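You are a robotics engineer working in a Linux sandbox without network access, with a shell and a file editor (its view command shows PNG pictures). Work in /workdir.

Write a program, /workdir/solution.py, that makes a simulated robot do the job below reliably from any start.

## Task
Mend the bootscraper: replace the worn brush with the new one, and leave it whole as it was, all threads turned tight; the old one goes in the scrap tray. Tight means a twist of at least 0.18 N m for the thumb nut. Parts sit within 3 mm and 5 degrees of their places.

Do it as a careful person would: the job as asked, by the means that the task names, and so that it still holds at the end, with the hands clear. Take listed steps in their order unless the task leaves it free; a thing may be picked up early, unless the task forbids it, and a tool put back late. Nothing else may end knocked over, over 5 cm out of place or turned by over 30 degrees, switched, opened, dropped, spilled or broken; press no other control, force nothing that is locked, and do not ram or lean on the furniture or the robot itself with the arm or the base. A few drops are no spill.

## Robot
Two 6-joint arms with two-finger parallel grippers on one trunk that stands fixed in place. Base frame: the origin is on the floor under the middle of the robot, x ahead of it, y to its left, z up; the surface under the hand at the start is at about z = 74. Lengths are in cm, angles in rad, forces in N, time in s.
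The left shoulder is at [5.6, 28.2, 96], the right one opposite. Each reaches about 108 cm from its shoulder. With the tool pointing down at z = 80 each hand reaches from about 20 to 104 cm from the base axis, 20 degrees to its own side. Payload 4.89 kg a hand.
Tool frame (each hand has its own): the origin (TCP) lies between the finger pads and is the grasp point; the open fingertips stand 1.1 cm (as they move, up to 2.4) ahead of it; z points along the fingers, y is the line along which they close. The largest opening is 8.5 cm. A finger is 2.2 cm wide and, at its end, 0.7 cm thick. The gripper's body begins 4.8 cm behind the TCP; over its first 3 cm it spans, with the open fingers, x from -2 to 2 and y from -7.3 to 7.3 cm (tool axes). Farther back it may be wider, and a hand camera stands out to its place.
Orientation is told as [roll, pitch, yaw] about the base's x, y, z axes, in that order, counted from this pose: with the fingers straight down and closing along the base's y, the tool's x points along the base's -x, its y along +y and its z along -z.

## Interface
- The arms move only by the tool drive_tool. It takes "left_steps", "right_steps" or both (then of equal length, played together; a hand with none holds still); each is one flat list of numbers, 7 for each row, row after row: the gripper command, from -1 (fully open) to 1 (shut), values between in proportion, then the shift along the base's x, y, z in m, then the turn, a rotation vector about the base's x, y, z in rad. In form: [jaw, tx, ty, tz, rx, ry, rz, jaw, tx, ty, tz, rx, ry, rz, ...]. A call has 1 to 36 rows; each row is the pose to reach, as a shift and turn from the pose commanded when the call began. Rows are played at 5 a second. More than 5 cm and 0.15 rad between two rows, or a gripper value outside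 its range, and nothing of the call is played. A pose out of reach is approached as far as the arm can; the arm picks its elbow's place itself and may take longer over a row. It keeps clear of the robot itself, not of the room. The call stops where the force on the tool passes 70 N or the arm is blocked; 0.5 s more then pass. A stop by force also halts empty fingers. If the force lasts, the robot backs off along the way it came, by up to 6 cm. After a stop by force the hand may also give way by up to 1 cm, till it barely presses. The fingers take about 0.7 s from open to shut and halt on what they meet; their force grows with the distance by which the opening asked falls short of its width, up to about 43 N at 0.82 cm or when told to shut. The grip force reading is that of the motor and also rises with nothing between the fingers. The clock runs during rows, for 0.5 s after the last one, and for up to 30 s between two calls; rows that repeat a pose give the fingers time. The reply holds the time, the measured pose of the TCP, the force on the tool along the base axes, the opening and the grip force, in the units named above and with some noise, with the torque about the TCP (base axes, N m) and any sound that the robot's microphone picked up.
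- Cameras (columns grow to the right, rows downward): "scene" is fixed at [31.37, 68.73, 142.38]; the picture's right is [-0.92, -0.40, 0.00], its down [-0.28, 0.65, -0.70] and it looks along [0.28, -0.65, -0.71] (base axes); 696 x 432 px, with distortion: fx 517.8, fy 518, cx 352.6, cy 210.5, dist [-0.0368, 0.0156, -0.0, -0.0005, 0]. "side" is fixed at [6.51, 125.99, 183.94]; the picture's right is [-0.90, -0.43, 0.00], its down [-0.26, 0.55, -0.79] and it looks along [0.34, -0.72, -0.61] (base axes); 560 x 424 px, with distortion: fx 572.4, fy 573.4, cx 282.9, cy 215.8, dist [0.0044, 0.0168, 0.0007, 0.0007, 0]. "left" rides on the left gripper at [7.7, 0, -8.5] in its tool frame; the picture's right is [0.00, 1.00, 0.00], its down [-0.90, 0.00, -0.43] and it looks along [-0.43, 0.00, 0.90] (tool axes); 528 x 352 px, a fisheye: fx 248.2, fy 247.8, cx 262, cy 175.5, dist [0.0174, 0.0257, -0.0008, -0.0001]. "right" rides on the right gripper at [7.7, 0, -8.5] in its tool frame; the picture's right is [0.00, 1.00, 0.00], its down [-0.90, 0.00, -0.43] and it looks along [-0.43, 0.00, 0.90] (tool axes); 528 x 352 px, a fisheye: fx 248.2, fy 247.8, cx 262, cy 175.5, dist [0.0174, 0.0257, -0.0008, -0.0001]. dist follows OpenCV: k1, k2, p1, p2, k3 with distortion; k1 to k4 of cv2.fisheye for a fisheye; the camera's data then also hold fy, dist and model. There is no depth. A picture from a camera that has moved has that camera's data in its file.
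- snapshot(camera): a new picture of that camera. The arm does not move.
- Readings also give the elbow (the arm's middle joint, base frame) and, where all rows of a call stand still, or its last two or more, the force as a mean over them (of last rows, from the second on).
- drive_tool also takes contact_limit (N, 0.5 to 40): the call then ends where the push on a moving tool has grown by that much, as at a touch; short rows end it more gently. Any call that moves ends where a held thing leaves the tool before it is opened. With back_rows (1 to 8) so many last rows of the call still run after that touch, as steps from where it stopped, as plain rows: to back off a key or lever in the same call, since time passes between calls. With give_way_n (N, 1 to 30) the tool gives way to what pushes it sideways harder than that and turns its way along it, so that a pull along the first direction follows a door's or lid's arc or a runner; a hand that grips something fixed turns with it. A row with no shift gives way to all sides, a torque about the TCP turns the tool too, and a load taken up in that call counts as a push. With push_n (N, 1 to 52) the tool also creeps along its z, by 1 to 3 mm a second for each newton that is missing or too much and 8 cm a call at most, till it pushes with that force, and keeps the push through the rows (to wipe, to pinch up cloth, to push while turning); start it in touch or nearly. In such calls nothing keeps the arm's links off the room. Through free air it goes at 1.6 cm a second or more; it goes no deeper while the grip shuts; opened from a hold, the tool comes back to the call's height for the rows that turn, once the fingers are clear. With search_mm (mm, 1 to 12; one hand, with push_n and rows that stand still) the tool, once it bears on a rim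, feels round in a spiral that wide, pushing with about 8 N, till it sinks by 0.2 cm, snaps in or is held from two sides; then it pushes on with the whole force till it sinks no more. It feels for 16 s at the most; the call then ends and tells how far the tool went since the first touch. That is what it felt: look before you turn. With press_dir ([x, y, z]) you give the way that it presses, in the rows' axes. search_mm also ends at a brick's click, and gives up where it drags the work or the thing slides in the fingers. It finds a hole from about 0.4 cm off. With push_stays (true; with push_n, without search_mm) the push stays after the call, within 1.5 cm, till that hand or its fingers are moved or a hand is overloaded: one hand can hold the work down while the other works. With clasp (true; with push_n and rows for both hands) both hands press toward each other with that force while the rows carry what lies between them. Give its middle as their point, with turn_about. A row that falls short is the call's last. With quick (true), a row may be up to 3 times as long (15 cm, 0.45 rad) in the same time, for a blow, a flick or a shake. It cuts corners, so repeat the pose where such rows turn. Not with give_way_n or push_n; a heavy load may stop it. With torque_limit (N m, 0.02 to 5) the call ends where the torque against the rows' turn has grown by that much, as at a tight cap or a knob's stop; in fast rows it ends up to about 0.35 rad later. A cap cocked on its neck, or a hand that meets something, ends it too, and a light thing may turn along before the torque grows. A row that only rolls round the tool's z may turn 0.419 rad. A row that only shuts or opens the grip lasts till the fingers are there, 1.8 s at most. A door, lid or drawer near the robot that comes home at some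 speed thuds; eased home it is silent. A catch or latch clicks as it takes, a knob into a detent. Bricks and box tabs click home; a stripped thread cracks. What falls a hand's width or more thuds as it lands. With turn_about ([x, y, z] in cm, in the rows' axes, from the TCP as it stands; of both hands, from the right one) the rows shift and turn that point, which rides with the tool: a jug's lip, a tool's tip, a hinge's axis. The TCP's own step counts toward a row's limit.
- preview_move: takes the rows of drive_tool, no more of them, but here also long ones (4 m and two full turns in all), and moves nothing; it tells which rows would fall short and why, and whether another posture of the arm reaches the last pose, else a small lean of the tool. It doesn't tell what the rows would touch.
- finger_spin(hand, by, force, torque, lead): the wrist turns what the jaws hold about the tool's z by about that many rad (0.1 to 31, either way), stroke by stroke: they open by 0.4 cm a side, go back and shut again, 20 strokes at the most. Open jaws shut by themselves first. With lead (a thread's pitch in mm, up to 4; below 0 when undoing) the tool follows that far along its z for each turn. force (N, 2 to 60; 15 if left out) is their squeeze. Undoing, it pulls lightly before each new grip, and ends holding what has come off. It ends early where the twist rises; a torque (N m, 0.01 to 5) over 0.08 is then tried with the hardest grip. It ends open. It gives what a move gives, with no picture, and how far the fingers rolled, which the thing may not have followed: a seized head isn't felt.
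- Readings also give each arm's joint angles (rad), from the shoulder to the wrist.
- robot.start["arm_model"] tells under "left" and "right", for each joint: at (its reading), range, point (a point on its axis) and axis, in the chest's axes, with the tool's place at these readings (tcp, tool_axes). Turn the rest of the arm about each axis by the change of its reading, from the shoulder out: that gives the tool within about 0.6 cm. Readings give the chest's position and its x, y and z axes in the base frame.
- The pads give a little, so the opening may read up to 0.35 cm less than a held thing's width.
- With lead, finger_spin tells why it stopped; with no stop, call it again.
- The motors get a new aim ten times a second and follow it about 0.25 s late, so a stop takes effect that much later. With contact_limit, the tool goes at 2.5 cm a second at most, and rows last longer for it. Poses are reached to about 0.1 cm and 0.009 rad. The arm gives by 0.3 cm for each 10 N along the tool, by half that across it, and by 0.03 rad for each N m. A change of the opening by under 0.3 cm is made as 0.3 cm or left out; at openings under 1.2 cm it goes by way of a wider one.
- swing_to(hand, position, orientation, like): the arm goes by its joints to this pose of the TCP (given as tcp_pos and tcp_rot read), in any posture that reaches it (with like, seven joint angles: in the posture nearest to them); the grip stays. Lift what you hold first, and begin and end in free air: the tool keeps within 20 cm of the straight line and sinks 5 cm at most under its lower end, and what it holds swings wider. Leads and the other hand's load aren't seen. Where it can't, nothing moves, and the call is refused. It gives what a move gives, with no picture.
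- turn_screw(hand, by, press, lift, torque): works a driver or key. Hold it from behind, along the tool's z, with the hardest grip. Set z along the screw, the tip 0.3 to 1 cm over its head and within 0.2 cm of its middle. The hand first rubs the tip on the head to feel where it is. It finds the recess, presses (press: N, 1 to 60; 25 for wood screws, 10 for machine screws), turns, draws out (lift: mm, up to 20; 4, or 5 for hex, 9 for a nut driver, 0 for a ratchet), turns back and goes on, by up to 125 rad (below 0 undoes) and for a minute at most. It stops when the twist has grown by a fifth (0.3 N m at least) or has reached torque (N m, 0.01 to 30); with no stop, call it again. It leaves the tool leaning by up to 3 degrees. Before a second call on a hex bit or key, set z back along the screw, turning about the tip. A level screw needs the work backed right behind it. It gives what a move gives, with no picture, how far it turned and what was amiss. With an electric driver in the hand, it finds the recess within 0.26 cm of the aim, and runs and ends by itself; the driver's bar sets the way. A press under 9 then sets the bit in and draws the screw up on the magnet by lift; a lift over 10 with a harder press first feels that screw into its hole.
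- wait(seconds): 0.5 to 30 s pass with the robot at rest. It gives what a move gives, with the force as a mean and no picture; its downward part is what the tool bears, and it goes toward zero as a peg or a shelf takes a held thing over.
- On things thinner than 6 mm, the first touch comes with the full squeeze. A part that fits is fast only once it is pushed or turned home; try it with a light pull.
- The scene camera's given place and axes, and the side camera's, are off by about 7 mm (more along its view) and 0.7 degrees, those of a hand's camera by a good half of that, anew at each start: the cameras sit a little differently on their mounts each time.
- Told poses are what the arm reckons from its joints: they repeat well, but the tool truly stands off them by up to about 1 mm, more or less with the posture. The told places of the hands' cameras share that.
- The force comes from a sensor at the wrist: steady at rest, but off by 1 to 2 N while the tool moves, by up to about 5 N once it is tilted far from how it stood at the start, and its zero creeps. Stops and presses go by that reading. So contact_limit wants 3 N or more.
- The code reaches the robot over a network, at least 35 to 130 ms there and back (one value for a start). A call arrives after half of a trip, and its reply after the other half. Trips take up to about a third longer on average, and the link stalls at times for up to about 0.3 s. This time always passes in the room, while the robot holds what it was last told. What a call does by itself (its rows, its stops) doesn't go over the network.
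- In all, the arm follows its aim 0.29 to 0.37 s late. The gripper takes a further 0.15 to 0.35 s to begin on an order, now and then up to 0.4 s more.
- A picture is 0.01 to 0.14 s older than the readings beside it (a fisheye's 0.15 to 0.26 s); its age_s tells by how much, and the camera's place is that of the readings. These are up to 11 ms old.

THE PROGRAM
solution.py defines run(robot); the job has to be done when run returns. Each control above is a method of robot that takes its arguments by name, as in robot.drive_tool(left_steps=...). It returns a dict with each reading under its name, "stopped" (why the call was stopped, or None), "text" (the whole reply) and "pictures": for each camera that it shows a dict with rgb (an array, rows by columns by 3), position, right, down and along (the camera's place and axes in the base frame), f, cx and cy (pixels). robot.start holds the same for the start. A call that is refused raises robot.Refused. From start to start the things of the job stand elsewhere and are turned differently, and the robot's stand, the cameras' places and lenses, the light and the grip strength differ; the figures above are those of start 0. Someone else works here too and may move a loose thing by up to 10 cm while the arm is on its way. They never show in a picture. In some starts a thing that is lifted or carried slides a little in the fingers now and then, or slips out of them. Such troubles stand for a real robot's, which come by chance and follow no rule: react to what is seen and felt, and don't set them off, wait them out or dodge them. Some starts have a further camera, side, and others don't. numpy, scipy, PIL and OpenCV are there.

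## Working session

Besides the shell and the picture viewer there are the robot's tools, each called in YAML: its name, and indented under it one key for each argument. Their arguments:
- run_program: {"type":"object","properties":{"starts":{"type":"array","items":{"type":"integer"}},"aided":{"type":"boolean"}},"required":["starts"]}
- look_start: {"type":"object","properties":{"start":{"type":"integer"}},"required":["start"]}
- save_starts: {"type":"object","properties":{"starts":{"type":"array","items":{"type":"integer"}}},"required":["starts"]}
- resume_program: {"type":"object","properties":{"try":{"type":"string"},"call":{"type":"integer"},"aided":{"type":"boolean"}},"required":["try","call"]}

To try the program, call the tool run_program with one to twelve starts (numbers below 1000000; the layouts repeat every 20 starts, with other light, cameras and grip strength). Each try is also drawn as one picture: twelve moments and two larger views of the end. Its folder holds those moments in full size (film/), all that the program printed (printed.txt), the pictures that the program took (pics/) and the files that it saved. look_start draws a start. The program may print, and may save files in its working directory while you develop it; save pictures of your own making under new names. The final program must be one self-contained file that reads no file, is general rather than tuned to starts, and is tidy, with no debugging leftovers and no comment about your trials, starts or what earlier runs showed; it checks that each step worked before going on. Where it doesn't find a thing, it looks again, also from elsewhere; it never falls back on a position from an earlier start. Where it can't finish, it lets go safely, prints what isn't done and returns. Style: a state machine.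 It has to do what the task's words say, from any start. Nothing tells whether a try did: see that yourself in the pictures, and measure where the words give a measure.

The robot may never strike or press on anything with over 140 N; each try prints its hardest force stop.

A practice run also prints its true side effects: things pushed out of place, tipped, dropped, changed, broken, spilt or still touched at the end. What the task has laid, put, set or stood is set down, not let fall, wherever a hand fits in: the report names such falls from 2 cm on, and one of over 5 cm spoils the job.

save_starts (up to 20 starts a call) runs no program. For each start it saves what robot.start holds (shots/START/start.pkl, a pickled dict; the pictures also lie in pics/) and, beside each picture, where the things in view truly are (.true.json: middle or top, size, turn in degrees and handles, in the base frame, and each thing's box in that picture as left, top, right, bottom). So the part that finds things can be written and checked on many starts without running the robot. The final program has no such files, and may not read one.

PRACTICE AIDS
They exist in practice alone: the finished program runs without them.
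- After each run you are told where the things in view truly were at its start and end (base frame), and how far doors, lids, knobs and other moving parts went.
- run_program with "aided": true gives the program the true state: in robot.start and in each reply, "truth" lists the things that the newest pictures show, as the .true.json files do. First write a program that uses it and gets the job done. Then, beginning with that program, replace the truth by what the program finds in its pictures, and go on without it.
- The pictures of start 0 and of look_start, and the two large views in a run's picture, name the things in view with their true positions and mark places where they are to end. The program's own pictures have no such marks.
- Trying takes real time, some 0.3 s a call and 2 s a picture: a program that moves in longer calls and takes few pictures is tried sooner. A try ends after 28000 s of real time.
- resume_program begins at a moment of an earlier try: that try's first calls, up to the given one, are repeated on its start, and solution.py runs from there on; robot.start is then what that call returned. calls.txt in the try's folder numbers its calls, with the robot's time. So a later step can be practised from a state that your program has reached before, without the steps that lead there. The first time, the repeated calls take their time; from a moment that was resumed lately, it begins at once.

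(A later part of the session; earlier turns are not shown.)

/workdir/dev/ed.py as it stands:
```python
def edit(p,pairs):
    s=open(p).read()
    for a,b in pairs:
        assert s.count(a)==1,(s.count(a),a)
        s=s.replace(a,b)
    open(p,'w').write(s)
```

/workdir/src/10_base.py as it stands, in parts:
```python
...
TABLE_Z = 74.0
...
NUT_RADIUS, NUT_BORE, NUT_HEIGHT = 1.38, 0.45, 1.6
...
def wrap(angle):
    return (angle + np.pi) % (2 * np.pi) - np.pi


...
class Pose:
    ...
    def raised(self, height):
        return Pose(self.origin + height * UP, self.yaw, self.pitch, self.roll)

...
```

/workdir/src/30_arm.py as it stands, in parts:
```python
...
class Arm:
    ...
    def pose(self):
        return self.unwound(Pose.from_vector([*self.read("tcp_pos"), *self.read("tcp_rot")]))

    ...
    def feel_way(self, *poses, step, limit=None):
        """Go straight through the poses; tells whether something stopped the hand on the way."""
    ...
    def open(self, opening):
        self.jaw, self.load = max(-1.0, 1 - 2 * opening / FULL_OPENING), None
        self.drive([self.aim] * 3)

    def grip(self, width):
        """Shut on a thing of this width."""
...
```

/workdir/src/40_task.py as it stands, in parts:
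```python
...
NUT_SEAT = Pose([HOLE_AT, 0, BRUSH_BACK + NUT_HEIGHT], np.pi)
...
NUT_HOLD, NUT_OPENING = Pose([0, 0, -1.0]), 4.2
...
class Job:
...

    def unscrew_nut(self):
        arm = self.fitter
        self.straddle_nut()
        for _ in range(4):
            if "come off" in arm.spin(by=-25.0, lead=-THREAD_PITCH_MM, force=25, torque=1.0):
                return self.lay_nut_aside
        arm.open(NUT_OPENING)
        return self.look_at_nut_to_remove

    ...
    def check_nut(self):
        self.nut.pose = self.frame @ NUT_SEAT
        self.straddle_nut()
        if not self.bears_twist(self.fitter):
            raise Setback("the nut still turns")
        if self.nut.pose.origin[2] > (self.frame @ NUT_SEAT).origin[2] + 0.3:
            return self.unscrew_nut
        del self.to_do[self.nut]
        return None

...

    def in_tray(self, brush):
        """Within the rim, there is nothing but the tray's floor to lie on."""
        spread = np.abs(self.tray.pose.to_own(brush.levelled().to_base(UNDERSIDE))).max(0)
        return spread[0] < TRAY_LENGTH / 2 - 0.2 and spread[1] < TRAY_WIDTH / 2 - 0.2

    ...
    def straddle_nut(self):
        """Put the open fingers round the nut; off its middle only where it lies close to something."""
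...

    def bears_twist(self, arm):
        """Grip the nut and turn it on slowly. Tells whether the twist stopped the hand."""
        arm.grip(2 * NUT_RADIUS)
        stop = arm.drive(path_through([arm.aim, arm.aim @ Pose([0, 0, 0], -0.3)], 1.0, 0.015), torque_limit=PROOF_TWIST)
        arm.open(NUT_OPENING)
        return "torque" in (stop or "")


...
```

```bash
cd /workdir && cat src/30_arm.py
```

```text
# ---------------------------------------------------------------- the arms

TRAVEL_Z = 89.5     # empty fingers pass over the side brushes
CLOSE_Z = 91.5      # the scraper's board fills the picture
LOOK_Z = 99.0       # a whole brush is in the picture
HIGH_Z = 106.0      # over all that stands on the table


class Setback(Exception):
    """A step didn't work."""


class Arm:
    """One arm with its gripper and camera.

    Its aim is the pose last commanded, from which each call counts its rows.
    Its load is the width of what it holds, or None.
    """

    def __init__(self, robot, name):
        self.robot, self.name, self.readings = robot, name, robot.start
        self.shoulder = np.add(robot.start["chest position"], robot.start["arm_model"][name]["point"][0])
        self.side = np.sign(self.shoulder[1])
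        self.jaw, self.load, self.aim, self.home = -1.0, None, self.pose, self.pose
        self.camera = Camera(robot.start["pictures"][name], self.pose)

    def read(self, reading):
        return np.array(self.readings[f"{self.name}_{reading}"], float)

    @property
    def pose(self):
        return self.unwound(Pose.from_vector([*self.read("tcp_pos"), *self.read("tcp_rot")]))

    @property
    def opening(self):
        return float(self.read("gripper_width"))

    # What the arm can reach

    def bearing(self, point):
        """The hand's yaw at this point with the wrist in the middle of its range."""
        x, y = (point - self.shoulder)[:2]
        return np.arctan2(y, x) + self.side * np.arcsin(min(1.0, WRIST_ASIDE / np.hypot(x, y)))

    def unwound(self, pose):
        """The pose with its yaw counted as the wrist has to turn to it."""
        bearing = self.bearing(pose.origin)
        return Pose(pose.origin, bearing + wrap(pose.yaw - bearing), pose.pitch, pose.roll)

    def nearest_reachable(self, pose, spare=0.0):
        rise = pose.origin[2] + WRIST_ABOVE - self.shoulder[2]
        ahead = WRIST_BEHIND + np.sqrt(max((ARM_STRETCH - spare) ** 2 - rise ** 2, 0.0))
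        share = min(1.0, np.hypot(ahead, WRIST_ASIDE) / apart(pose.origin, self.shoulder))
        origin = at_height(self.shoulder + share * (pose.origin - self.shoulder), pose.origin[2])
        bearing = self.bearing(origin)
        yaw = bearing + np.clip(wrap(pose.yaw - bearing), -WRIST_RANGE, WRIST_RANGE)
        return Pose(origin, yaw, pose.pitch, pose.roll)

    def reaches(self, pose):
        return np.allclose(self.nearest_reachable(pose).vector, self.unwound(pose).vector)

    # Moving

    def take_readings(self, reply, aim=None):
        """Keep a reply's readings; without an aim that still holds, the pose stands in for it."""
        self.readings = reply
        self.aim = aim if aim is not None and not reply["stopped"] else self.pose
        if self.load is not None and (self.opening < self.load - 0.7 or "left the tool" in str(reply["stopped"])):
            self.load = None
            raise Setback(f"the {self.name} hand lost what it held")
        return reply["stopped"]

    def drive(self, poses, **options):
        """Play one row for each pose. Gives why the call was stopped, or None."""
        steps = []
        for pose in poses:
            rotation = Rotation.from_matrix(pose.axes @ self.aim.axes.T).as_rotvec()
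            steps += [self.jaw, *(pose.origin - self.aim.origin) / 100, *rotation]
        reply = self.robot.drive_tool(**{f"{self.name}_steps": [float(s) for s in steps]}, **options)
        return self.take_readings(reply, poses[-1])

    def feel_way(self, *poses, step, limit=None):
        """Go straight through the poses; tells whether something stopped the hand on the way."""
        path = path_through([self.aim, *map(self.unwound, poses)], step)
        path.append(path[-1])
        options = {} if limit is None else {"contact_limit": limit}
        for rows in np.array_split(np.array(path), len(path) // 24 + 1):
            if self.drive(list(rows), **options):
                return True
            if np.linalg.norm(self.pose.origin - self.aim.origin) > 1.0:
                self.aim = self.pose
                raise Setback(f"the {self.name} hand fell short")
        return False

    def move(self, *poses, step=4.0, limit=None):
        if self.feel_way(*poses, step=step, limit=limit):
            raise Setback(f"the {self.name} hand met something")

    def rise(self, z):
        """Go straight up to at least this height; a tilted hand levels out on the upper half of the way."""
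        height = max(z - self.aim.origin[2], 0.0)
        halfway = [self.aim.raised(height / 2)] if self.aim.tilt > 0.05 else []
        if height > 0.1 or halfway:
            self.move(*halfway, self.nearest_reachable(self.aim.raised(height).levelled()), step=3.0)

    def travel(self, pose, opening):
        """Take the empty hand up, over and down to a pose, and set its opening on the way."""
        self.rise(TRAVEL_Z)
        self.jaw = max(-1.0, 1 - 2 * opening / FULL_OPENING)
        self.move(self.nearest_reachable(pose.levelled(max(pose.origin[2], TRAVEL_Z)), 1.0))
        if pose.origin[2] < TRAVEL_Z:
            self.move(pose, step=1.0, limit=6)

    def park(self):
        place = Pose([self.shoulder[0] + 44, self.shoulder[1], HIGH_Z])
        if apart(self.aim.origin, place.origin) > 2:
            self.rise(LOOK_Z)
            self.move(place)

    def go_home(self):
        self.travel(self.home, FULL_OPENING)

    def settle(self):
        """Let the hand come to rest, and learn from where it rests what its aim is."""
        aim = self.aim
        self.take_readings(self.robot.wait(seconds=0.5), aim)
        self.aim = Pose.from_vector(aim.vector + 0.3 * (self.pose.vector - aim.vector))

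    def true_up(self, pose):
        """Reach a pose with an exact yaw. The wrist ignores small turns, so it swings out and back."""
        self.move(pose, step=1.0)
        for _ in range(4):
            if abs(wrap(self.pose.yaw - pose.yaw)) < 0.002:
                return
            self.drive([self.aim @ Pose([0, 0, 0], 0.028)])
            self.drive([self.unwound(pose)])
            self.settle()

    # Gripping and looking

    def open(self, opening):
        self.jaw, self.load = max(-1.0, 1 - 2 * opening / FULL_OPENING), None
        self.drive([self.aim] * 3)

    def grip(self, width):
        """Shut on a thing of this width."""
        self.jaw = 1.0
        self.drive([self.aim] * 3)
        if not -0.5 < self.opening - width < 0.4:
            self.open(width + 1.5)
            raise Setback(f"the {self.name} hand didn't get its grip")
        self.load = self.opening

    def let_go(self):
        """Set down what the hand holds, on whatever is under it, and ease the fingers."""
        if self.load is not None:
            self.feel_way(self.aim.raised(TABLE_Z + 2.0 - self.aim.origin[2]), step=0.2, limit=4)
        if self.jaw == 1.0:
            self.open(self.opening + 1.5)

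    def spin(self, **options):
        """Turn a nut with the fingers. Gives why they stopped."""
        self.load = None
        return self.take_readings(self.robot.finger_spin(hand=self.name, **options)) or ""

    def look(self):
        self.settle()
        picture = self.robot.snapshot(camera=self.name)["pictures"][self.name]
        return View(picture, self.camera, self.pose, self.opening)

    def look_at(self, pose, z=LOOK_Z):
        """A view from above along this pose's yaw."""
        self.travel(Pose(at_height(pose.origin - 4 * heading(pose.yaw), z), pose.yaw), FULL_OPENING)
        return self.look()
```

```bash
cd /workdir && sed -n 305,352p src/40_task.py; cat dev/wrap.py; cat dev/judge.py; cat tr.sh
```

```text
    def measure_flat(self, thing, view, guess, arm):
        """The pose of the scraper or the tray, or None."""
        guesses = [guess @ Pose([shift, 0, 0]) for shift in (0, -0.8, 0.8)]
        found = best_fit(view, thing.outline, guesses, FLAT, calibrate=not arm.camera.calibrated,
                         boxes=wall_boxes(guess if thing is self.scraper else self.frame))
        return found.pose if found.share > 0.65 else None

    def measure_nut(self, nut, view, guess, arm):
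        """The nut's pose, or None. From afar its height is unsure, so it is taken to lie on what is there."""
        ground = MAT_Z if match([view], ON_MAT_PATTERN, guess) > 0.4 else TABLE_Z
        for z, length, width in ((BOARD_Z + BRUSH_BACK, BRUSH_LENGTH, BRUSH_WIDTH),
                                 (BOARD_Z, BOARD_LENGTH, BOARD_WIDTH), (ground, np.inf, np.inf)):
            guess = view.along_sight(guess, z + NUT_HEIGHT - guess.origin[2])
            if np.all(np.abs(self.frame.to_own(guess.origin)[:2]) < (length / 2, width / 2)):
                break
        guesses = [guess @ Pose([*shift, 0]) for shift in np.vstack([[0, 0], ring(0.5, 6)])]
        found = best_fit(view, NUT_OUTLINE, guesses, FLAT, spans=(0.4, 0.2, 0.1))
        if found.share > 0.65 and (self.on_stud(found.pose) or not self.wary):
            self.nut_tilt = 0.0
            return found.pose
        views = [arm.look_at(Pose(guess.origin, arm.bearing(guess.origin) + angle), TRAVEL_Z)
                 for angle in np.pi / 4 * np.array([3, 1, -1, -3])]
        overlap, pose, self.nut_tilt = fit_nut_shape(views, guess, wall_boxes(self.frame))
        return pose if overlap > 0.6 else None

    def measure_brush(self, brush, view, guess, arm):
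        """A brush's pose, or None. Unless it lies on its side, that takes a closer look at each of its ends."""
        if on_its_side(guess):
            return fit_flank(view, [view.along_sight(guess @ Pose([shift, 0, 0]), rise)
                                    for rise in (0, 1.2, -1.2) for shift in (0, -0.8, 0.8)], TOPPLED, 0.85)
        guess = guess.facing(self.handy_yaw(arm))
        close = arm.look_at(guess, TRAVEL_Z)
        near = fit_end(close, [close.along_sight(guess @ NEAR_HOLE @ Pose([shift, 0, 0]), rise)
                               for rise in (0, 2.5) for shift in (0, -0.5, 0.5, -1, 1, -1.5, 1.5)], LYING)
        if near is None:
            return None
        end = unrolled(near).levelled() @ FAR_HOLE @ FAR_HOLE
        far = fit_end(arm.look_at(end, TRAVEL_Z),
                      [(end @ Pose([0, shift, rise])).reversed()
                       for shift in (0, -0.5, 0.5) for rise in (0, 1.4, -1.4, 2.8, -2.8, 4.2, -4.2)], LYING)
        if far is None or abs(np.linalg.norm(far.origin - near.origin) - 2 * HOLE_AT) > 0.6:
            return None
        x, y, z = far.origin - near.origin
        return Pose((near.origin + far.origin) / 2, np.arctan2(y, x), -np.arctan2(z, np.hypot(x, y)),
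                    (near.roll - far.roll) / 2)

    def has_moved(self, thing, view):
        found = fit([view], thing.outline, thing.pose, FLAT, boxes=wall_boxes(self.frame))


# ---- dev tracing
import pickle as _pk, traceback as _tb, builtins as _bi, time as _time
_T = open('trace.txt', 'w'); _LOG = []; _ST = {'clock': 0, 'truth': {}, 'job': None}
np.set_printoptions(precision=2, suppress=True, linewidth=250)
def _t(*a): _bi.print('%6.1f' % _ST['clock'], *a, file=_T, flush=True)
def print(*a): _t('PRINT', *a); _bi.print(int(_ST['clock']), *a)
def _p(p): return '[%.2f %.2f %.2f | %.1f %.1f %.2f]' % (*p.origin, *np.degrees([p.roll, p.pitch, p.yaw]))
Pose.__repr__ = _p
class _Robot:
    def __init__(s, r): s.r = r; s.start = r.start; s.Refused = r.Refused; s.n = 0
    def __getattr__(s, k):
        f = getattr(s.r, k)
        def g(**kw):
            s.n += 1
            rep = f(**kw); _ST['clock'] = rep.get('clock', _ST['clock'])
            h = kw.get('hand') or ('left' if 'left_steps' in kw else 'right')
            if k in ('drive_tool', 'finger_spin'):
                o = ' '.join('%s%s' % (a[:2], b) for a, b in kw.items() if not a.endswith(('steps', 'hand')))
                _t(' #%d' % s.n, k[:5], h[0], len(kw.get(h + '_steps', ())) // 7, o or '', rep[h + '_tcp_pos'], rep[h + '_tcp_rot'], 'F', rep[h + '_force'], 'M', rep[h + '_moment'], 'w', rep[h + '_gripper_width'], rep[h + '_finger_force'], (rep['stopped'] or '').replace('the force on the tool changed by as much as was asked','TOUCH').split('; the commanded')[0][:110], {a: b for a, b in rep.items() if not a.startswith(('left', 'right', 'chest')) and a not in ('text', 'stopped', 'clock', 'truth', 'pictures')} or '')
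            if k == 'snapshot':
                for t in rep.get('truth', []):
                    if 'centre' in t:
                        v = (t['centre'], t['yaw'], t.get('tilt'))
                        if _ST['truth'].get(t['name']) != v: _t('     TRUTH', t['name'], *v)
                        _ST['truth'][t['name']] = v
                _ST['last_truth'] = rep.get('truth')
            return rep
        return g
_look = Arm.look
def _look2(s):
    v = _look(s); _LOG.append(dict(cam=s.name, pic=v.picture, tool=v.tool.vector, width=s.opening, mount=s.camera.mount.copy(), seat=(s.camera.seat, s.camera.seat_axes), mat=s.camera.mat_colour, clock=_ST['clock'], truth=_ST.get('last_truth'), frame=_ST['job'].frame.vector, state=_ST.get('state')))
    _t('  look', len(_LOG) - 1, s.name, v.tool); return v
Arm.look = _look2
_fit = fit; _bf = best_fit; _ST['q'] = 0
def _name(o): return [x for x, y in globals().items() if y is o and x.endswith('OUTLINE')]
def fit(views, outline, guess, *a, **k):
    r = _fit(views, outline, guess, *a, **k); _ST['nf'] = _ST.get('nf', 0) + 1
    if not _ST['q']: _t('    fit', *_name(outline), '%.2f' % r.share, r.pose, 'moved', guess.inverse @ r.pose, '' if r.mount is None else r.mount * [1, 1, 1, 1e3, 1e3, 1e3])
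    return r
def best_fit(view, outline, guesses, *a, **k):
    _ST['q'] = 1; _ST['nf'] = 0; r = _bf(view, outline, guesses, *a, **k); _ST['q'] = 0
    _LOG[-1].setdefault('fits', []).append((_name(outline)[0], r.share, r.pose.vector, [g.vector for g in guesses], a[0]))
    _t('    best', *_name(outline), '%.2f' % r.share, 'n%d' % _ST['nf'], r.pose, 'moved', guesses[0].inverse @ r.pose); return r
_search = search
def search(views, pattern, *a, **k):
    r = _search(views, pattern, *a, **k)
    _t('    search', *[x for x, y in globals().items() if (y is pattern and x.endswith('PATTERN')) or (x.endswith('PATTERNS') and any(p is pattern for p in y.values()))], '%.2f' % r[1], r[0]); return r
def _wrap(name):
    f = getattr(Job, name)
    def g(s, *a, **k):
        if not a and name in _STATES: _ST['state'] = name
        if 'see_' not in name: _t('>>' if name in _STATES else '>', name, *[getattr(x, 'name', x) for x in a if not isinstance(x, (View, list))])
        r = f(s, *a, **k)
        if 'held' in name or 'carry_nut' in name: _t('  hold', s.hold)
        return r
    g.__name__ = name; setattr(Job, name, g)
import inspect as _in
_STATES = [n for n, f in vars(Job).items() if callable(f) and not n.startswith('_') and len(_in.signature(f).parameters) == 1 and n not in ('run', 'straddle_nut', 'nut_rest')]
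for _n, _f in list(vars(Job).items()):
    if _n in _STATES or _n.startswith(('find', 'locate', 'carry', 'pick', 'set_down', 'thread', 'straddle', 'bears_', 'see_held', 'calibrate')): _wrap(_n)
def run(robot):
    try:
        _ST['job'] = Job(_Robot(robot)); _ST['job'].run()
    except Exception:
        _t(_tb.format_exc()); raise
    finally:
        _pk.dump(_LOG, open('log.pkl', 'wb'))
import sys,glob,re,os
# prints setbacks and durations for a batch
for d in sorted(glob.glob('runs/%s_start*'%sys.argv[1])):
    L=[l.strip() for l in open(d+'/trace.txt') if ' PRINT ' in l]
    print(os.path.basename(d), ' | '.join(re.sub(r' PRINT','',l)[:70] for l in L))
#!/bin/bash
# tr.sh run t0 t1 : compact trace
awk -v a=$2 -v b=$3 '$1+0>=a && $1+0<=b' runs/$1/trace.txt | sed -E "s/ M \[[^]]*\]//; s/ \{'stopped.*//; s/stopped in row/row/; s/ \((left|right) hand\)//; s/, / /g; s/_OUTLINE//; s/_PATTERN//; s/ +/ /g" | cut -c1-${4:-170}
```

```bash
cd /workdir && cat src/20_vision.py
```

```text
# ---------------------------------------------------------------- pictures

def box_points(x, y, z):
    """Points all over a box, given as three (low, high) ranges."""
    axes = [np.linspace(low, high, 5) for low, high in (x, y, z)]
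    return np.stack(np.meshgrid(*axes), -1).reshape(-1, 3)


def gripper_boxes(opening):
    """Boxes round the fingers and the palm, in the tool frame."""
    tip, gap = fingertip(opening), opening / 2
    boxes = [box_points((-2.0, 2.0), (-4.0, 4.0), (-9.0, -4.8))]
    for side in (np.array([1, 1, 1]), np.array([1, -1, 1])):
        boxes += [side * box_points((-1.1, 1.1), (gap, gap + 0.8), (tip - 3.8, tip)),
                  side * box_points((-1.9, 1.9), (gap, gap + 2.8), (tip - 5.5, tip - 3.6)),
                  side * box_points((-1.9, 1.9), (gap / 2, 7.3), (-6.0, tip - 5.5))]
    return boxes


def hand_points(opening):
    """Points all over the gripper, its camera and the line of sight between them, in the frame of the hand's pose."""
    camera = box_points((5.0, 10.0), (-1.3, 1.3), (-11.0, -7.9))
    return np.vstack([*gripper_boxes(opening), camera, np.linspace((0, 0, -1.0), (7.7, 0, -8.5), 12)]) @ TOOL_DOWN


def wall_boxes(frame):
    """Boxes round the two upright side brushes, in the base frame."""
    return [frame.to_base(box_points((-WALL_END, WALL_END),
                                     (side * WALL_INSIDE, side * WALL_OUTSIDE),
                                     (0.0, WALL_HEIGHT))) for side in (1, -1)]


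def told_pose(picture):
    axes = np.array([picture[k] for k in ("right", "down", "along")], float).T
    return np.array(picture["position"], float), Rotation.from_matrix(axes).as_matrix()


class Camera:
    """What is known of one camera: its colour cast, its seat on the hand and that seat's error."""

    def __init__(self, picture, tool=None):
        self.mount = np.zeros(6)
        self.mat_colour = None
        if tool is not None:
            place, axes = told_pose(picture)
            self.seat, self.seat_axes = tool.to_own(place), tool.axes.T @ axes

    @property
    def calibrated(self):
        return bool(self.mount.any())


class View:
    """One picture. For a hand camera, tool is the hand's pose and opening its opening."""

    def __init__(self, picture, camera, tool=None, opening=None):
        self.picture, self.camera, self.tool = picture, camera, tool
        self.rgb = np.asarray(picture["rgb"], np.float32)
        if tool is None:
            self.told_place, self.told_axes = told_pose(picture)
        else:
            self.told_place, self.told_axes = tool.to_base(camera.seat), tool.axes @ camera.seat_axes
        self.fisheye = picture.get("model") == "fisheye"
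        height, width = self.rgb.shape[:2]
        self.clear = np.zeros((height, width), np.float32)
        self.clear[2:-2, 2:-2] = 1
        if self.fisheye:
            rows, columns = np.mgrid[:height, :width]
            self.clear[np.hypot(columns - width / 2, rows - height / 2) > 0.52 * width] = 0
        if tool is not None:
            self.clear *= self.unhidden([tool.to_base(box @ TOOL_DOWN)
                                         for box in gripper_boxes(opening)], 8)
        self.colours = self._classify()

    def place(self, mount=None):
        mount = self.camera.mount if mount is None else mount
        return self.told_place + self.told_axes @ mount[:3]

    def along_sight(self, pose, rise):
        """The pose, raised along the line of sight to it."""
        sight = self.place() - pose.origin
        return Pose(pose.origin + sight * rise / sight[2], pose.yaw, pose.pitch, pose.roll)

    def project(self, points, mount=None):
        """The pixels of points in the base frame."""
        mount = self.camera.mount if mount is None else mount
        axes = self.told_axes @ Rotation.from_rotvec(mount[3:]).as_matrix()
        x, y, z = np.moveaxis((points - self.place(mount)) @ axes, -1, 0)
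        pic = self.picture
        k = pic.get("dist", np.zeros(5))
        if self.fisheye:
            radius = np.hypot(x, y) + 1e-9
            angle = np.arctan2(radius, z)
            scale = angle * np.polyval([k[3], k[2], k[1], k[0], 1], angle ** 2) / radius
            x, y = x * scale, y * scale
        else:
            x, y = (np.clip(c / np.maximum(z, 1e-3), -1.5, 1.5) for c in (x, y))
            r2 = x * x + y * y
            scale = np.polyval([k[4], k[1], k[0], 1], r2)
            x, y = (x * scale + 2 * k[2] * x * y + k[3] * (r2 + 2 * x * x),
                    y * scale + 2 * k[3] * x * y + k[2] * (r2 + 2 * y * y))
        return np.stack([pic["f"] * x + pic["cx"], pic.get("fy", pic["f"]) * y + pic["cy"]], -1)

    def unhidden(self, boxes, margin):
        """A mask that is 0 where the boxes show, widened by margin pixels."""
        mask = np.ones(self.rgb.shape[:2], np.uint8)
        for box in boxes:
            hull = cv2.convexHull(np.clip(self.project(box), -2000, 2000).astype(np.int32))
            cv2.fillConvexPoly(mask, hull, 0)
            cv2.polylines(mask, [hull], True, 0, 2 * margin)
        return mask.astype(np.float32)

    def hues(self, shade):
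        """The picture as two hue channels and its brightness, which counts by shade."""
        return self.rgb @ np.float32([[1.5, 0, shade], [-1.5, 0.9, shade], [0, -0.9, shade]])

    def _classify(self):
        """For each colour of the kit, how well each pixel has it; the mat sets the white point."""
        logs = np.log(cv2.GaussianBlur(self.rgb, (0, 0), 1.0) + 8)
        redness, yellowness = logs[..., 0] - logs[..., 1], logs[..., 1] - logs[..., 2]
        usable = (logs[..., 1] > np.log(58)) & (yellowness > -0.12) & (yellowness < 0.24)
        green = usable & (redness < -0.02) & (self.clear > 0)
        if green.sum() > 1500:
            green &= redness < np.percentile(redness[green], 20) + 0.05
            self.camera.mat_colour = np.median(logs[green], 0)
        mat = self.camera.mat_colour
        if mat is None:
            mat = np.log([115.0, 135.0, 122.0])
        a = redness - (mat[0] - mat[1])
        b = yellowness - (mat[1] - mat[2])
        light = logs[..., 1] - mat[1]
        warm = ramp(a, 0.26, 0.34) * ramp(a, 0.75, 0.6) * ramp(b, 0.04, 0.11) * ramp(b, 0.52, 0.4)
        grey = ramp(a, 0.08, 0.16) * ramp(a, 0.42, 0.32) * ramp(np.abs(b), 0.18, 0.1)
        yellow = ramp(b, 0.38, 0.55) * ramp(a, 0.8, 0.6)
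        glare = ramp(self.rgb[..., :2].min(-1), 228, 245)
        return {"mat": ramp(np.hypot(a, b), 0.16, 0.1),
                "red": ramp(a - b, 0.36, 0.55) * ramp(a, 0.4, 0.55),
                "warm": warm,
                "wood": np.maximum(warm * ramp(light, -0.05, 0.2), 0.7 * glare),
                "yellow": yellow,
                "brass": np.maximum(yellow, glare),
                "any brass": np.maximum(ramp(b + np.maximum(light, 0) / 2, 0.38, 0.55), glare),
                "grey": grey * ramp(light, -1.1, -0.8) * ramp(light, 0.45, 0.25),
                "dark": grey * ramp(light, 0.05, -0.35)}


def sample(image, pixels):
    """The image's values at an array of pixels, 0 outside it."""
    pixels = np.asarray(pixels, np.float32)
    grid = pixels.reshape(len(pixels), -1, 2)
    values = cv2.remap(image, grid[..., 0].copy(), grid[..., 1].copy(), cv2.INTER_LINEAR)
    return values.reshape(pixels.shape[:-1] + image.shape[2:])


# ------------------------------------------------- finding things by colour
# A pattern is a list of patches: (colour, height over the top face, points).
# A colour with "not " before it must be missing there.

UNSEEN = 0.35


def grid(us, vs):
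    return np.array([(u, v) for u in us for v in vs], float)


def level_grid(middle, reach, cell):
    """The points of a square that reaches so many cells from its middle, by rows and columns."""
    offsets = np.arange(-reach, reach + 1) * cell
    return np.stack([*np.meshgrid(offsets, offsets, indexing="ij"), np.zeros((len(offsets),) * 2)], -1) + middle


def ring(radius, count):
    angles = np.arange(count) * 2 * np.pi / count
    return radius * np.stack([np.cos(angles), np.sin(angles)], -1)


def both_ends(colour, height, points):
    return [(colour, height, points), (colour, height, -points)]


def brush_patterns(back, tips, bristles):
    """A brush's patterns by its roll: upright it shows the bristles' tips, on either side their length."""
    patterns = {0.0: [(tips, 2.0, grid((-6, -4, -2, 0, 2, 4, 6), (-0.9, 0.9))),
                      *both_ends("not " + tips, 2.0, grid((-5, -2.5, 0, 2.5, 5), (3.4,))),
                      *both_ends(back, 0.0, grid((9.5, 10.4, 12.4), (-1.2, 1.2))),
                      ("not " + back, 0.0, np.vstack([grid((-12, -10, 10, 12), (-3.2, 3.2)),
                                                      grid((-14, 14), (-1, 0, 1))]))]}
    for side in (1, -1):
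        patterns[side * np.pi / 2] = [(bristles, 2.0, grid((-6, -4, -2, 0, 2, 4, 6), (-1.5 * side, -2.3 * side))),
                                      ("not " + bristles, 2.0, grid((-11, -9, 9, 11), (-2.3 * side,))),
                                      (back, 2.4, grid((-5, -2.5, 0, 2.5, 5), (0,))),
                                      *both_ends(back, 2.4, grid((8, 9.5, 11, 12.2), (0,))),
                                      ("not " + back, 2.4, grid((-12, -8, -4, 0, 4, 8, 12), (1.7 * side,))),
                                      ("not " + back, 2.4, grid((-14.2, 14.2), (0,)))]
    return patterns


FRAME_PATTERN = [*both_ends("red", 7.9, grid((-5, -2.5, 0, 2.5, 5), (5.8,))),
                 *both_ends("warm", 0.0, grid((10, 12, 14.2), (-8.2, -4, 4, 8.2))),
                 ("not warm", 0.0, np.vstack([grid((-16, 16), (-7, -3, 3, 7)),
                                              grid((-14, -11, 11, 14), (-10, 10))]))]
TRAY_PATTERN = [*both_ends("yellow", -0.5, grid((2, 6, 10, 13.6), (-4.3, -3.2, 3.2, 4.3))),
                *both_ends("not yellow", -0.5, grid((-12, -6, 0, 6, 12), (6.6,))),
                *both_ends("not yellow", -0.5, grid((15.8,), (-3, 0, 3)))]
NEW_BRUSH_PATTERNS = brush_patterns("wood", "red", "red")
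WORN_BRUSH_PATTERNS = brush_patterns("grey", "dark", "grey")
ON_MAT_PATTERN = [("mat", 0.0, ring(2.5, 12))]
NUT_PATTERN = [("brass", 0.0, ring(0.95, 10)),
               *both_ends("not brass", 0.0, ring(2.3, 12)[:6])]


def colour_at(views, colour, points):
    """How well the points (rows, columns, 3) show a colour, over all views that see them."""
    total, weight = 0.01 * UNSEEN, 0.01
    for view in views:
        pixels = view.project(points)
        seen = sample(view.clear, pixels)
        value = sample(view.colours[colour.split()[-1]].astype(np.float32), pixels)
        total = total + seen * (1 - value if colour.startswith("not ") else value)
        weight = weight + seen
    return (total / weight).astype(np.float32)


def match(views, pattern, pose):
    """How well the pattern shows at this pose, from 0 to 1."""
    parts = [colour_at(views, colour, pose.to_base([[(*p, height) for p in points]])).mean()
             for colour, height, points in pattern]
    return float(np.prod(parts) ** (1 / len(parts)))


def search(views, pattern, middle, reach, yaws=np.arange(0, np.pi, np.pi / 60), cell=0.4):
    """The level pose within reach of middle at which the pattern shows best, and its match."""
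    inner = int(reach / cell)
    border = int(max(np.linalg.norm(p, axis=1).max() for _, _, p in pattern) / cell) + 2
    plane = level_grid(middle, inner + border, cell)
    maps = {key: cv2.GaussianBlur(colour_at(views, key[0], plane + key[1] * UP), (0, 0), 0.6)
            for key in {patch[:2] for patch in pattern}}
    size, best, best_pose = 2 * inner + 1, -1.0, None
    for yaw in yaws:
        score = np.ones((size, size), np.float32)
        for colour, height, points in pattern:
            cells = np.rint(points @ turn([0, 0, yaw])[:2, :2].T / cell).astype(int) + border
            score *= sum(maps[colour, height][i:i + size, j:j + size] for i, j in cells) / len(cells)
        score = cv2.GaussianBlur(score, (0, 0), 0.8)
        i, j = np.unravel_index(score.argmax(), score.shape)
        if score[i, j] > best:
            best, best_pose = score[i, j], Pose(plane[i + border, j + border], yaw)
    return best_pose, match(views, pattern, best_pose)


# ------------------------------------------ telling how the nut lies by its shape

# The nut rests upright, on the edges of its head and its collar, on its rim, or upside down.
NUT_TILTS = (0.0, 0.9, np.pi / 2, np.pi)
# Its head and its collar, about the middle of the head.
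NUT_PARTS = [np.array([(*p, z) for p in ring(radius, 20) for z in (-NUT_HEAD / 2, end)])
             for radius, end in ((NUT_RADIUS, NUT_HEAD / 2), (COLLAR_RADIUS, NUT_HEAD / 2 - NUT_HEIGHT))]


def silhouette(view, parts, middle, cell, reach):
    """What the convex parts hide of a level grid that reaches so many cells from its middle."""
    mask = np.zeros((2 * reach + 1,) * 2, np.uint8)
    for part in parts:
        sight = view.place() - part
        cells = (part + sight * (middle[2] - part[:, 2:]) / sight[:, 2:] - middle)[:, 1::-1] / cell + reach
        cv2.fillConvexPoly(mask, cv2.convexHull(np.rint(8 * cells).astype(np.int32)), 1, shift=3)
    return mask.astype(np.float32)


def fit_nut_shape(views, guess, boxes, cell=0.06, reach=42, slack=20):
    """Match the nut's silhouettes to views from all sides. Gives how well they agree, its pose and its tilt.

    The pose is that of an upright nut on the same spot, with the yaw from the head to the collar.
    """
    plane = level_grid(guess.origin, reach + slack, cell)
    brass, seen = [], []
    for view in views:
        pixels = view.project(plane)
        seen.append(sample(view.clear * view.unhidden(boxes, 2), pixels))
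        brass.append(seen[-1] * sample(view.colours["any brass"].astype(np.float32), pixels))
    found = []
    for tilt in NUT_TILTS:
        for yaw in np.arange(0, 2 * np.pi, np.pi / 18) if 0 < tilt < np.pi else [guess.yaw]:
            parts = [part @ turn([0, -tilt, yaw]).T for part in NUT_PARTS]
            place = guess.origin - (np.vstack(parts)[:, 2].min() + NUT_HEIGHT) * UP
            shapes = [silhouette(view, [place + part for part in parts], guess.origin, cell, reach) for view in views]
            both, shape = (sum(cv2.matchTemplate(image, mask, cv2.TM_CCORR) for image, mask in zip(images, shapes))
                           for images in (brass, seen))
            overlap = both / (shape + np.sum(brass) - both + 1)
            i, j = np.unravel_index(overlap.argmax(), overlap.shape)
            found.append((overlap[i, j], Pose(plane[i + reach, j + reach], yaw), tilt))
    return max(found, key=itemgetter(0))


# ------------------------------------------------ measuring things by edges
# An outline is an array of rows [point, outward direction] in the thing's own frame.

def straight_edge(start, end, outward, spacing):
    count = int(np.hypot(*np.subtract(end, start)) / spacing) + 1
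    return np.array([(*p, 0, *outward, 0) for p in np.linspace(start, end, count)], float)


def round_edge(middle, radius, count, outward):
    return np.array([(*(middle + radius * d), 0, *(outward * d), 0) for d in ring(1, count)])


def end_outline(length, width, start, corner, spacing):
    """The end of a rectangle's outline, from start on along x and without its corners."""
    x, y = length / 2, width / 2
    return np.vstack([straight_edge((x, corner - y), (x, y - corner), (1, 0), spacing),
                      straight_edge((start, y), (x - corner, y), (0, 1), spacing),
                      straight_edge((start, -y), (x - corner, -y), (0, -1), spacing)])


def with_other_end(outline):
    return np.vstack([outline, outline * [-1, -1, 1, -1, -1, 1]])


BOARD_OUTLINE = (with_other_end(end_outline(BOARD_LENGTH, BOARD_WIDTH, 7.0, 0.8, 0.4))
                 - [0, 0, BOARD_BEVEL, 0, 0, 0])
TRAY_OUTLINE = with_other_end(end_outline(TRAY_LENGTH, TRAY_WIDTH, 0.5, 1.5, 0.8))
# One end of a brush, about the middle of its hole, with the upper and the lower edges of its back.
END_EDGES = np.vstack([straight_edge((-1.5, -1.65), (-1.5, 1.65), (-1, 0), 0.18),
                       straight_edge((-1.15, 2), (3.0, 2), (0, 1), 0.17),
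                       straight_edge((-1.15, -2), (3.0, -2), (0, -1), 0.17)])
HOLE_OUTLINE = round_edge((0, 0), HOLE_RADIUS, 28, -1)
END_OUTLINE = np.vstack([HOLE_OUTLINE, END_EDGES, END_EDGES - [0, 0, BRUSH_BACK, 0, 0, 0]])
END_FACE = np.array([(u, v, 0) for u, v in grid(np.arange(-1, 2.6, 0.35), np.linspace(-1.5, 1.5, 9))
                     if np.hypot(u, v) > 1.0])
HOLE_SHIFTS = np.array([(u, v, 0) for u, v in grid(np.arange(-2, 2, 0.08), np.arange(-1.2, 1.2, 0.08))])
FLANK_EDGES = with_other_end(np.vstack([straight_edge((13, -0.5), (13, 0.5), (1, 0), 0.05),
                                        straight_edge((0.2, 0.8), (12.6, 0.8), (0, 1), 0.4),
                                        straight_edge((0.2, -0.8), (12.6, -0.8), (0, -1), 0.4)]))
FLANK_OUTLINE = np.vstack([FLANK_EDGES, FLANK_EDGES[np.abs(FLANK_EDGES[:, 0]) > 8] - [0, 0, BRUSH_WIDTH, 0, 0, 0]])
NUT_OUTLINE = np.vstack([round_edge((0, 0), NUT_RADIUS, 40, 1),
                         round_edge((0, 0), NUT_BORE, 20, -1)])


def find_edges(view, hues, mask, outline, pose, mount, span):
    """Look across the outline for colour steps, up to span cm away.

    Gives the outline's points, the pixels of their steps, the directions
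    across them, their weights, and how many points were in view.
    """
    points, outward = pose.to_base(outline[:, :3]), outline[:, 3:] @ pose.axes.T
    pixels = view.project(points, mount)
    along = view.project(points + 0.05 * np.cross(pose.axes[:, 2], outward), mount) - pixels
    along /= np.linalg.norm(along, axis=1, keepdims=True) + 1e-9
    across = along[:, ::-1] * [1, -1]
    to_camera = view.place(mount) - points
    distance = np.linalg.norm(to_camera, axis=1)
    spans = np.maximum(span * view.picture["f"] / distance, 1.5)
    steps = np.arange(-np.ceil(spans.max()) - 4, np.ceil(spans.max()) + 4.1, 0.5)
    lines = pixels[:, None] + steps[:, None] * across[:, None]
    profile = sum(sample(hues, lines + shift * along[:, None]) for shift in (-1, 0, 1)) / 3
    profile = cv2.GaussianBlur(profile, (9, 1), 1.2)
    slope = np.linalg.norm(np.gradient(profile, 0.5, axis=1), axis=2)
    peak = np.zeros_like(slope, bool)
    peak[:, 1:-1] = (slope[:, 1:-1] >= slope[:, :-2]) & (slope[:, 1:-1] > slope[:, 2:])
    merit = slope * peak * (np.abs(steps) <= spans[:, None]) * np.exp(-(steps / spans[:, None]) ** 2)
    rows, best = np.arange(len(points)), np.clip(merit.argmax(1), 1, len(steps) - 2)
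    before, top, after = (slope[rows, best + k] for k in (-1, 0, 1))
    shift = steps[best] + 0.25 * (before - after) / np.minimum(before - 2 * top + after, -1e-6)
    # Where a side face shows, so does its lower edge; with a second step so close, either counts less.
    side_shows = np.sum(to_camera * outward, axis=1) > 0
    in_view = (sample(mask, pixels) > 0.99) & (side_shows | (outline[:, 2] > -1))
    found = in_view & (merit[rows, best] > 0) & (top > 3)
    weight = ramp(top, 0, 12) * np.where(side_shows, 0.4, 1.0)
    steps_at = pixels + shift[:, None] * across
    return outline[found, :3], steps_at[found], across[found], weight[found], int(in_view.sum())


# How far a fit may stray from its guess: along and about the thing's own axes.
FLAT = (3.0, 3.0, 1e-3, 1e-4, 1e-4, 0.3)
UPRIGHT = (3.0, 3.0, 3.0, 0.02, 0.02, 1e-4)
LYING = (1.0, 1.0, 2.0, 0.02, 0.02, 0.05)
TOPPLED = (1.0, 1.0, 2.0, 0.2, 0.05, 0.05)
ALIGNED = (1.0, 1.0, 1.0, 0.02, 0.01, 0.005)
HELD = (1.0, 0.3, 0.5, 0.003, 0.1, 0.003)
MOUNT_SLACK = (0.4, 0.4, 0.4, 0.008, 0.008, 0.008)

Fit = namedtuple("Fit", "share pose mount")
SHARE = attrgetter("share")


def fit(views, outline, guess, slack, spans=(0.7, 0.35, 0.15, 0.08), boxes=(), calibrate=False, shade=0.1):
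    """Lay the outline on the views' edges; with calibrate, fit their camera's mount too.

    With little shade, shadows make weak edges, but so do the edges between a thing's own faces.
    The fit's share tells how much of the visible outline lies on an edge.
    """
    images = [(view, view.hues(shade), view.clear * view.unhidden(boxes, 3)) for view in views]
    scales = np.r_[slack, MOUNT_SLACK if calibrate else ()]
    state = np.zeros(len(scales))

    def unpack(x):
        return guess @ Pose.from_vector(x), x[6:] if calibrate else None

    def misses(x):
        pose, mount = unpack(x)
        return np.concatenate([
            np.sum((view.project(pose.to_base(points), mount) - pixels) * across, axis=1)
            for view, (points, pixels, across, _, _) in zip(views, edges)])

    def costs(x):
        miss = misses(x)
        softened = np.sign(miss) * softness * np.sqrt(np.log1p((miss / softness) ** 2))
        return np.r_[softened * weights / 0.5, x / scales]

    for span in spans:
        edges = [find_edges(*image, outline, *unpack(state), span) for image in images]
        weights = np.concatenate([e[3] for e in edges])
        if len(weights) < 12:
            return Fit(0.0, guess, None)
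        softness = max(0.5, 4 * span)
        state = least_squares(costs, state, x_scale=scales, max_nfev=12).x
    return Fit(float(np.sum(np.abs(misses(state)) < 1.0) / sum(e[4] for e in edges)), *unpack(state))


def best_fit(view, outline, guesses, slack, **options):
    """The best of the fits that begin at these guesses; an earlier one wins a close contest."""
    best = None
    for guess in guesses:
        found = fit([view], outline, guess, slack, **options)
        if best is None or found.share > best.share + 0.03:
            best = found
        if best.share > 0.93:
            break
    return best


def hole_contrast(view, pose, shifts):
    """For each shift of a brush's end, how much its hole's rim stands out from the plain face round it."""
    slopes = np.gradient(cv2.GaussianBlur(view.hues(0.4), (0, 0), 1.0), axis=(0, 1))
    slope = np.linalg.norm(np.concatenate(slopes, -1), axis=-1)
    rim, face = (sample(slope, view.project(pose.to_base(shifts[:, None] + points)))
                 for points in (HOLE_OUTLINE[:, :3], END_FACE))
    return np.median(rim, axis=1) / (np.percentile(face, 80, axis=1) + 0.5)


def fit_from_hole(view, guess, slack):
    """Fit a brush's end beginning from its hole, which no shadow resembles; dim edges count by their brightness."""
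    hole = guess @ Pose(HOLE_SHIFTS[hole_contrast(view, guess, HOLE_SHIFTS).argmax()])
    guesses = [view.along_sight(hole, rise * slack[2]) for rise in (0, 0.5, -0.5, 1, -1, 1.5, -1.5, 2)]
    return best_fit(view, END_OUTLINE, guesses, slack, spans=(0.15, 0.08, 0.06), shade=0.7)


def fit_end(view, guesses, slack):
    """The pose of the hole in a brush's end, or None. The guesses are flat, but a fallen brush may be rolled."""
    found = best_fit(view, END_OUTLINE, guesses, slack, spans=(0.45, 0.22, 0.11, 0.06), shade=0.25)
    if found.share < 0.93:
        found = max(found, fit_from_hole(view, guesses[0], slack), key=SHARE)
    if found.share < 0.85:
        free_roll = (*slack[:3], 0.1, *slack[4:])
        rolled = max((fit_from_hole(view, guesses[0] @ leaning(roll), free_roll)
                      for roll in (0.25, -0.25, 0.55, -0.55, 0.85, -0.85)), key=SHARE)
        if rolled.share > found.share + 0.08:
            found = rolled
    if found.share > 0.65 and hole_contrast(view, found.pose, np.zeros((1, 3)))[0] > 1.25:
        return found.pose
    return None


def fit_flank(view, guesses, slack, least):
    """The pose of a brush that lies on its side, or None."""
    face = flank(guesses[0])
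    found = best_fit(view, FLANK_OUTLINE, [guess @ face for guess in guesses], slack,
                     spans=(0.7, 0.45, 0.22, 0.11, 0.06), shade=0.25)
    return found.pose @ face.inverse if found.share > least else None
```

```bash
cd /workdir && cp -r src dev/src_v5 && cat dev/ed.py && python3 - <<'E'
import sys; sys.path.insert(0,'dev')
from ed import edit
edit('src/40_task.py',[
('''    def unscrew_nut(self):
        arm = self.fitter
        self.straddle_nut()
        for _ in range(4):
''','''    def unscrew_nut(self):
        arm = self.fitter
        self.straddle_nut()
        if self.stands_proud(self.nut.pose) and self.yields_to_pull(arm):
            return self.lay_nut_aside
        for _ in range(3):
'''),
('''        if self.nut.pose.origin[2] > (self.frame @ NUT_SEAT).origin[2] + 0.3:
            return self.unscrew_nut
''','''        if self.stands_proud(self.nut.pose):
            return self.unscrew_nut
'''),
('''    def in_tray(self, brush):
''','''    def stands_proud(self, nut):
        return nut.origin[2] > (self.frame @ NUT_SEAT).origin[2] + 0.3

    def in_tray(self, brush):
'''),
('''    def bears_twist(self, arm):
''','''    def yields_to_pull(self, arm):
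        """Grip the nut and pull lightly. Tells whether it came along."""
        arm.grip(2 * NUT_RADIUS)
        held_back = arm.feel_way(arm.aim.raised(0.8), step=0.08, limit=4)
        if held_back:
            arm.open(NUT_OPENING)
        return not held_back

    def bears_twist(self, arm):
'''),
])
edit('src/30_arm.py',[
('''        if self.load is not None:
            self.feel_way(self.aim.raised(TABLE_Z + 2.0 - self.aim.origin[2]), step=0.2, limit=4)
        if self.jaw == 1.0:
            self.open(self.opening + 1.5)
''','''        try:
            if self.load is not None:
                self.feel_way(self.aim.raised(TABLE_Z + 2.0 - self.aim.origin[2]), step=0.2, limit=4)
        finally:
            if self.jaw == 1.0:
                self.open(self.opening + 1.5)
'''),
])
edit('dev/wrap.py',[("'bears_', ","'bears_', 'yields_', ")])
E
./build.sh dev/wrap.py; ls runs | tail -5
```

```text
def edit(p,pairs):
    s=open(p).read()
    for a,b in pairs:
        assert s.count(a)==1,(s.count(a),a)
        s=s.replace(a,b)
    open(p,'w').write(s)
1515 solution.py
031_start108
031_start116
031_start125
031_start130
032_start130
```

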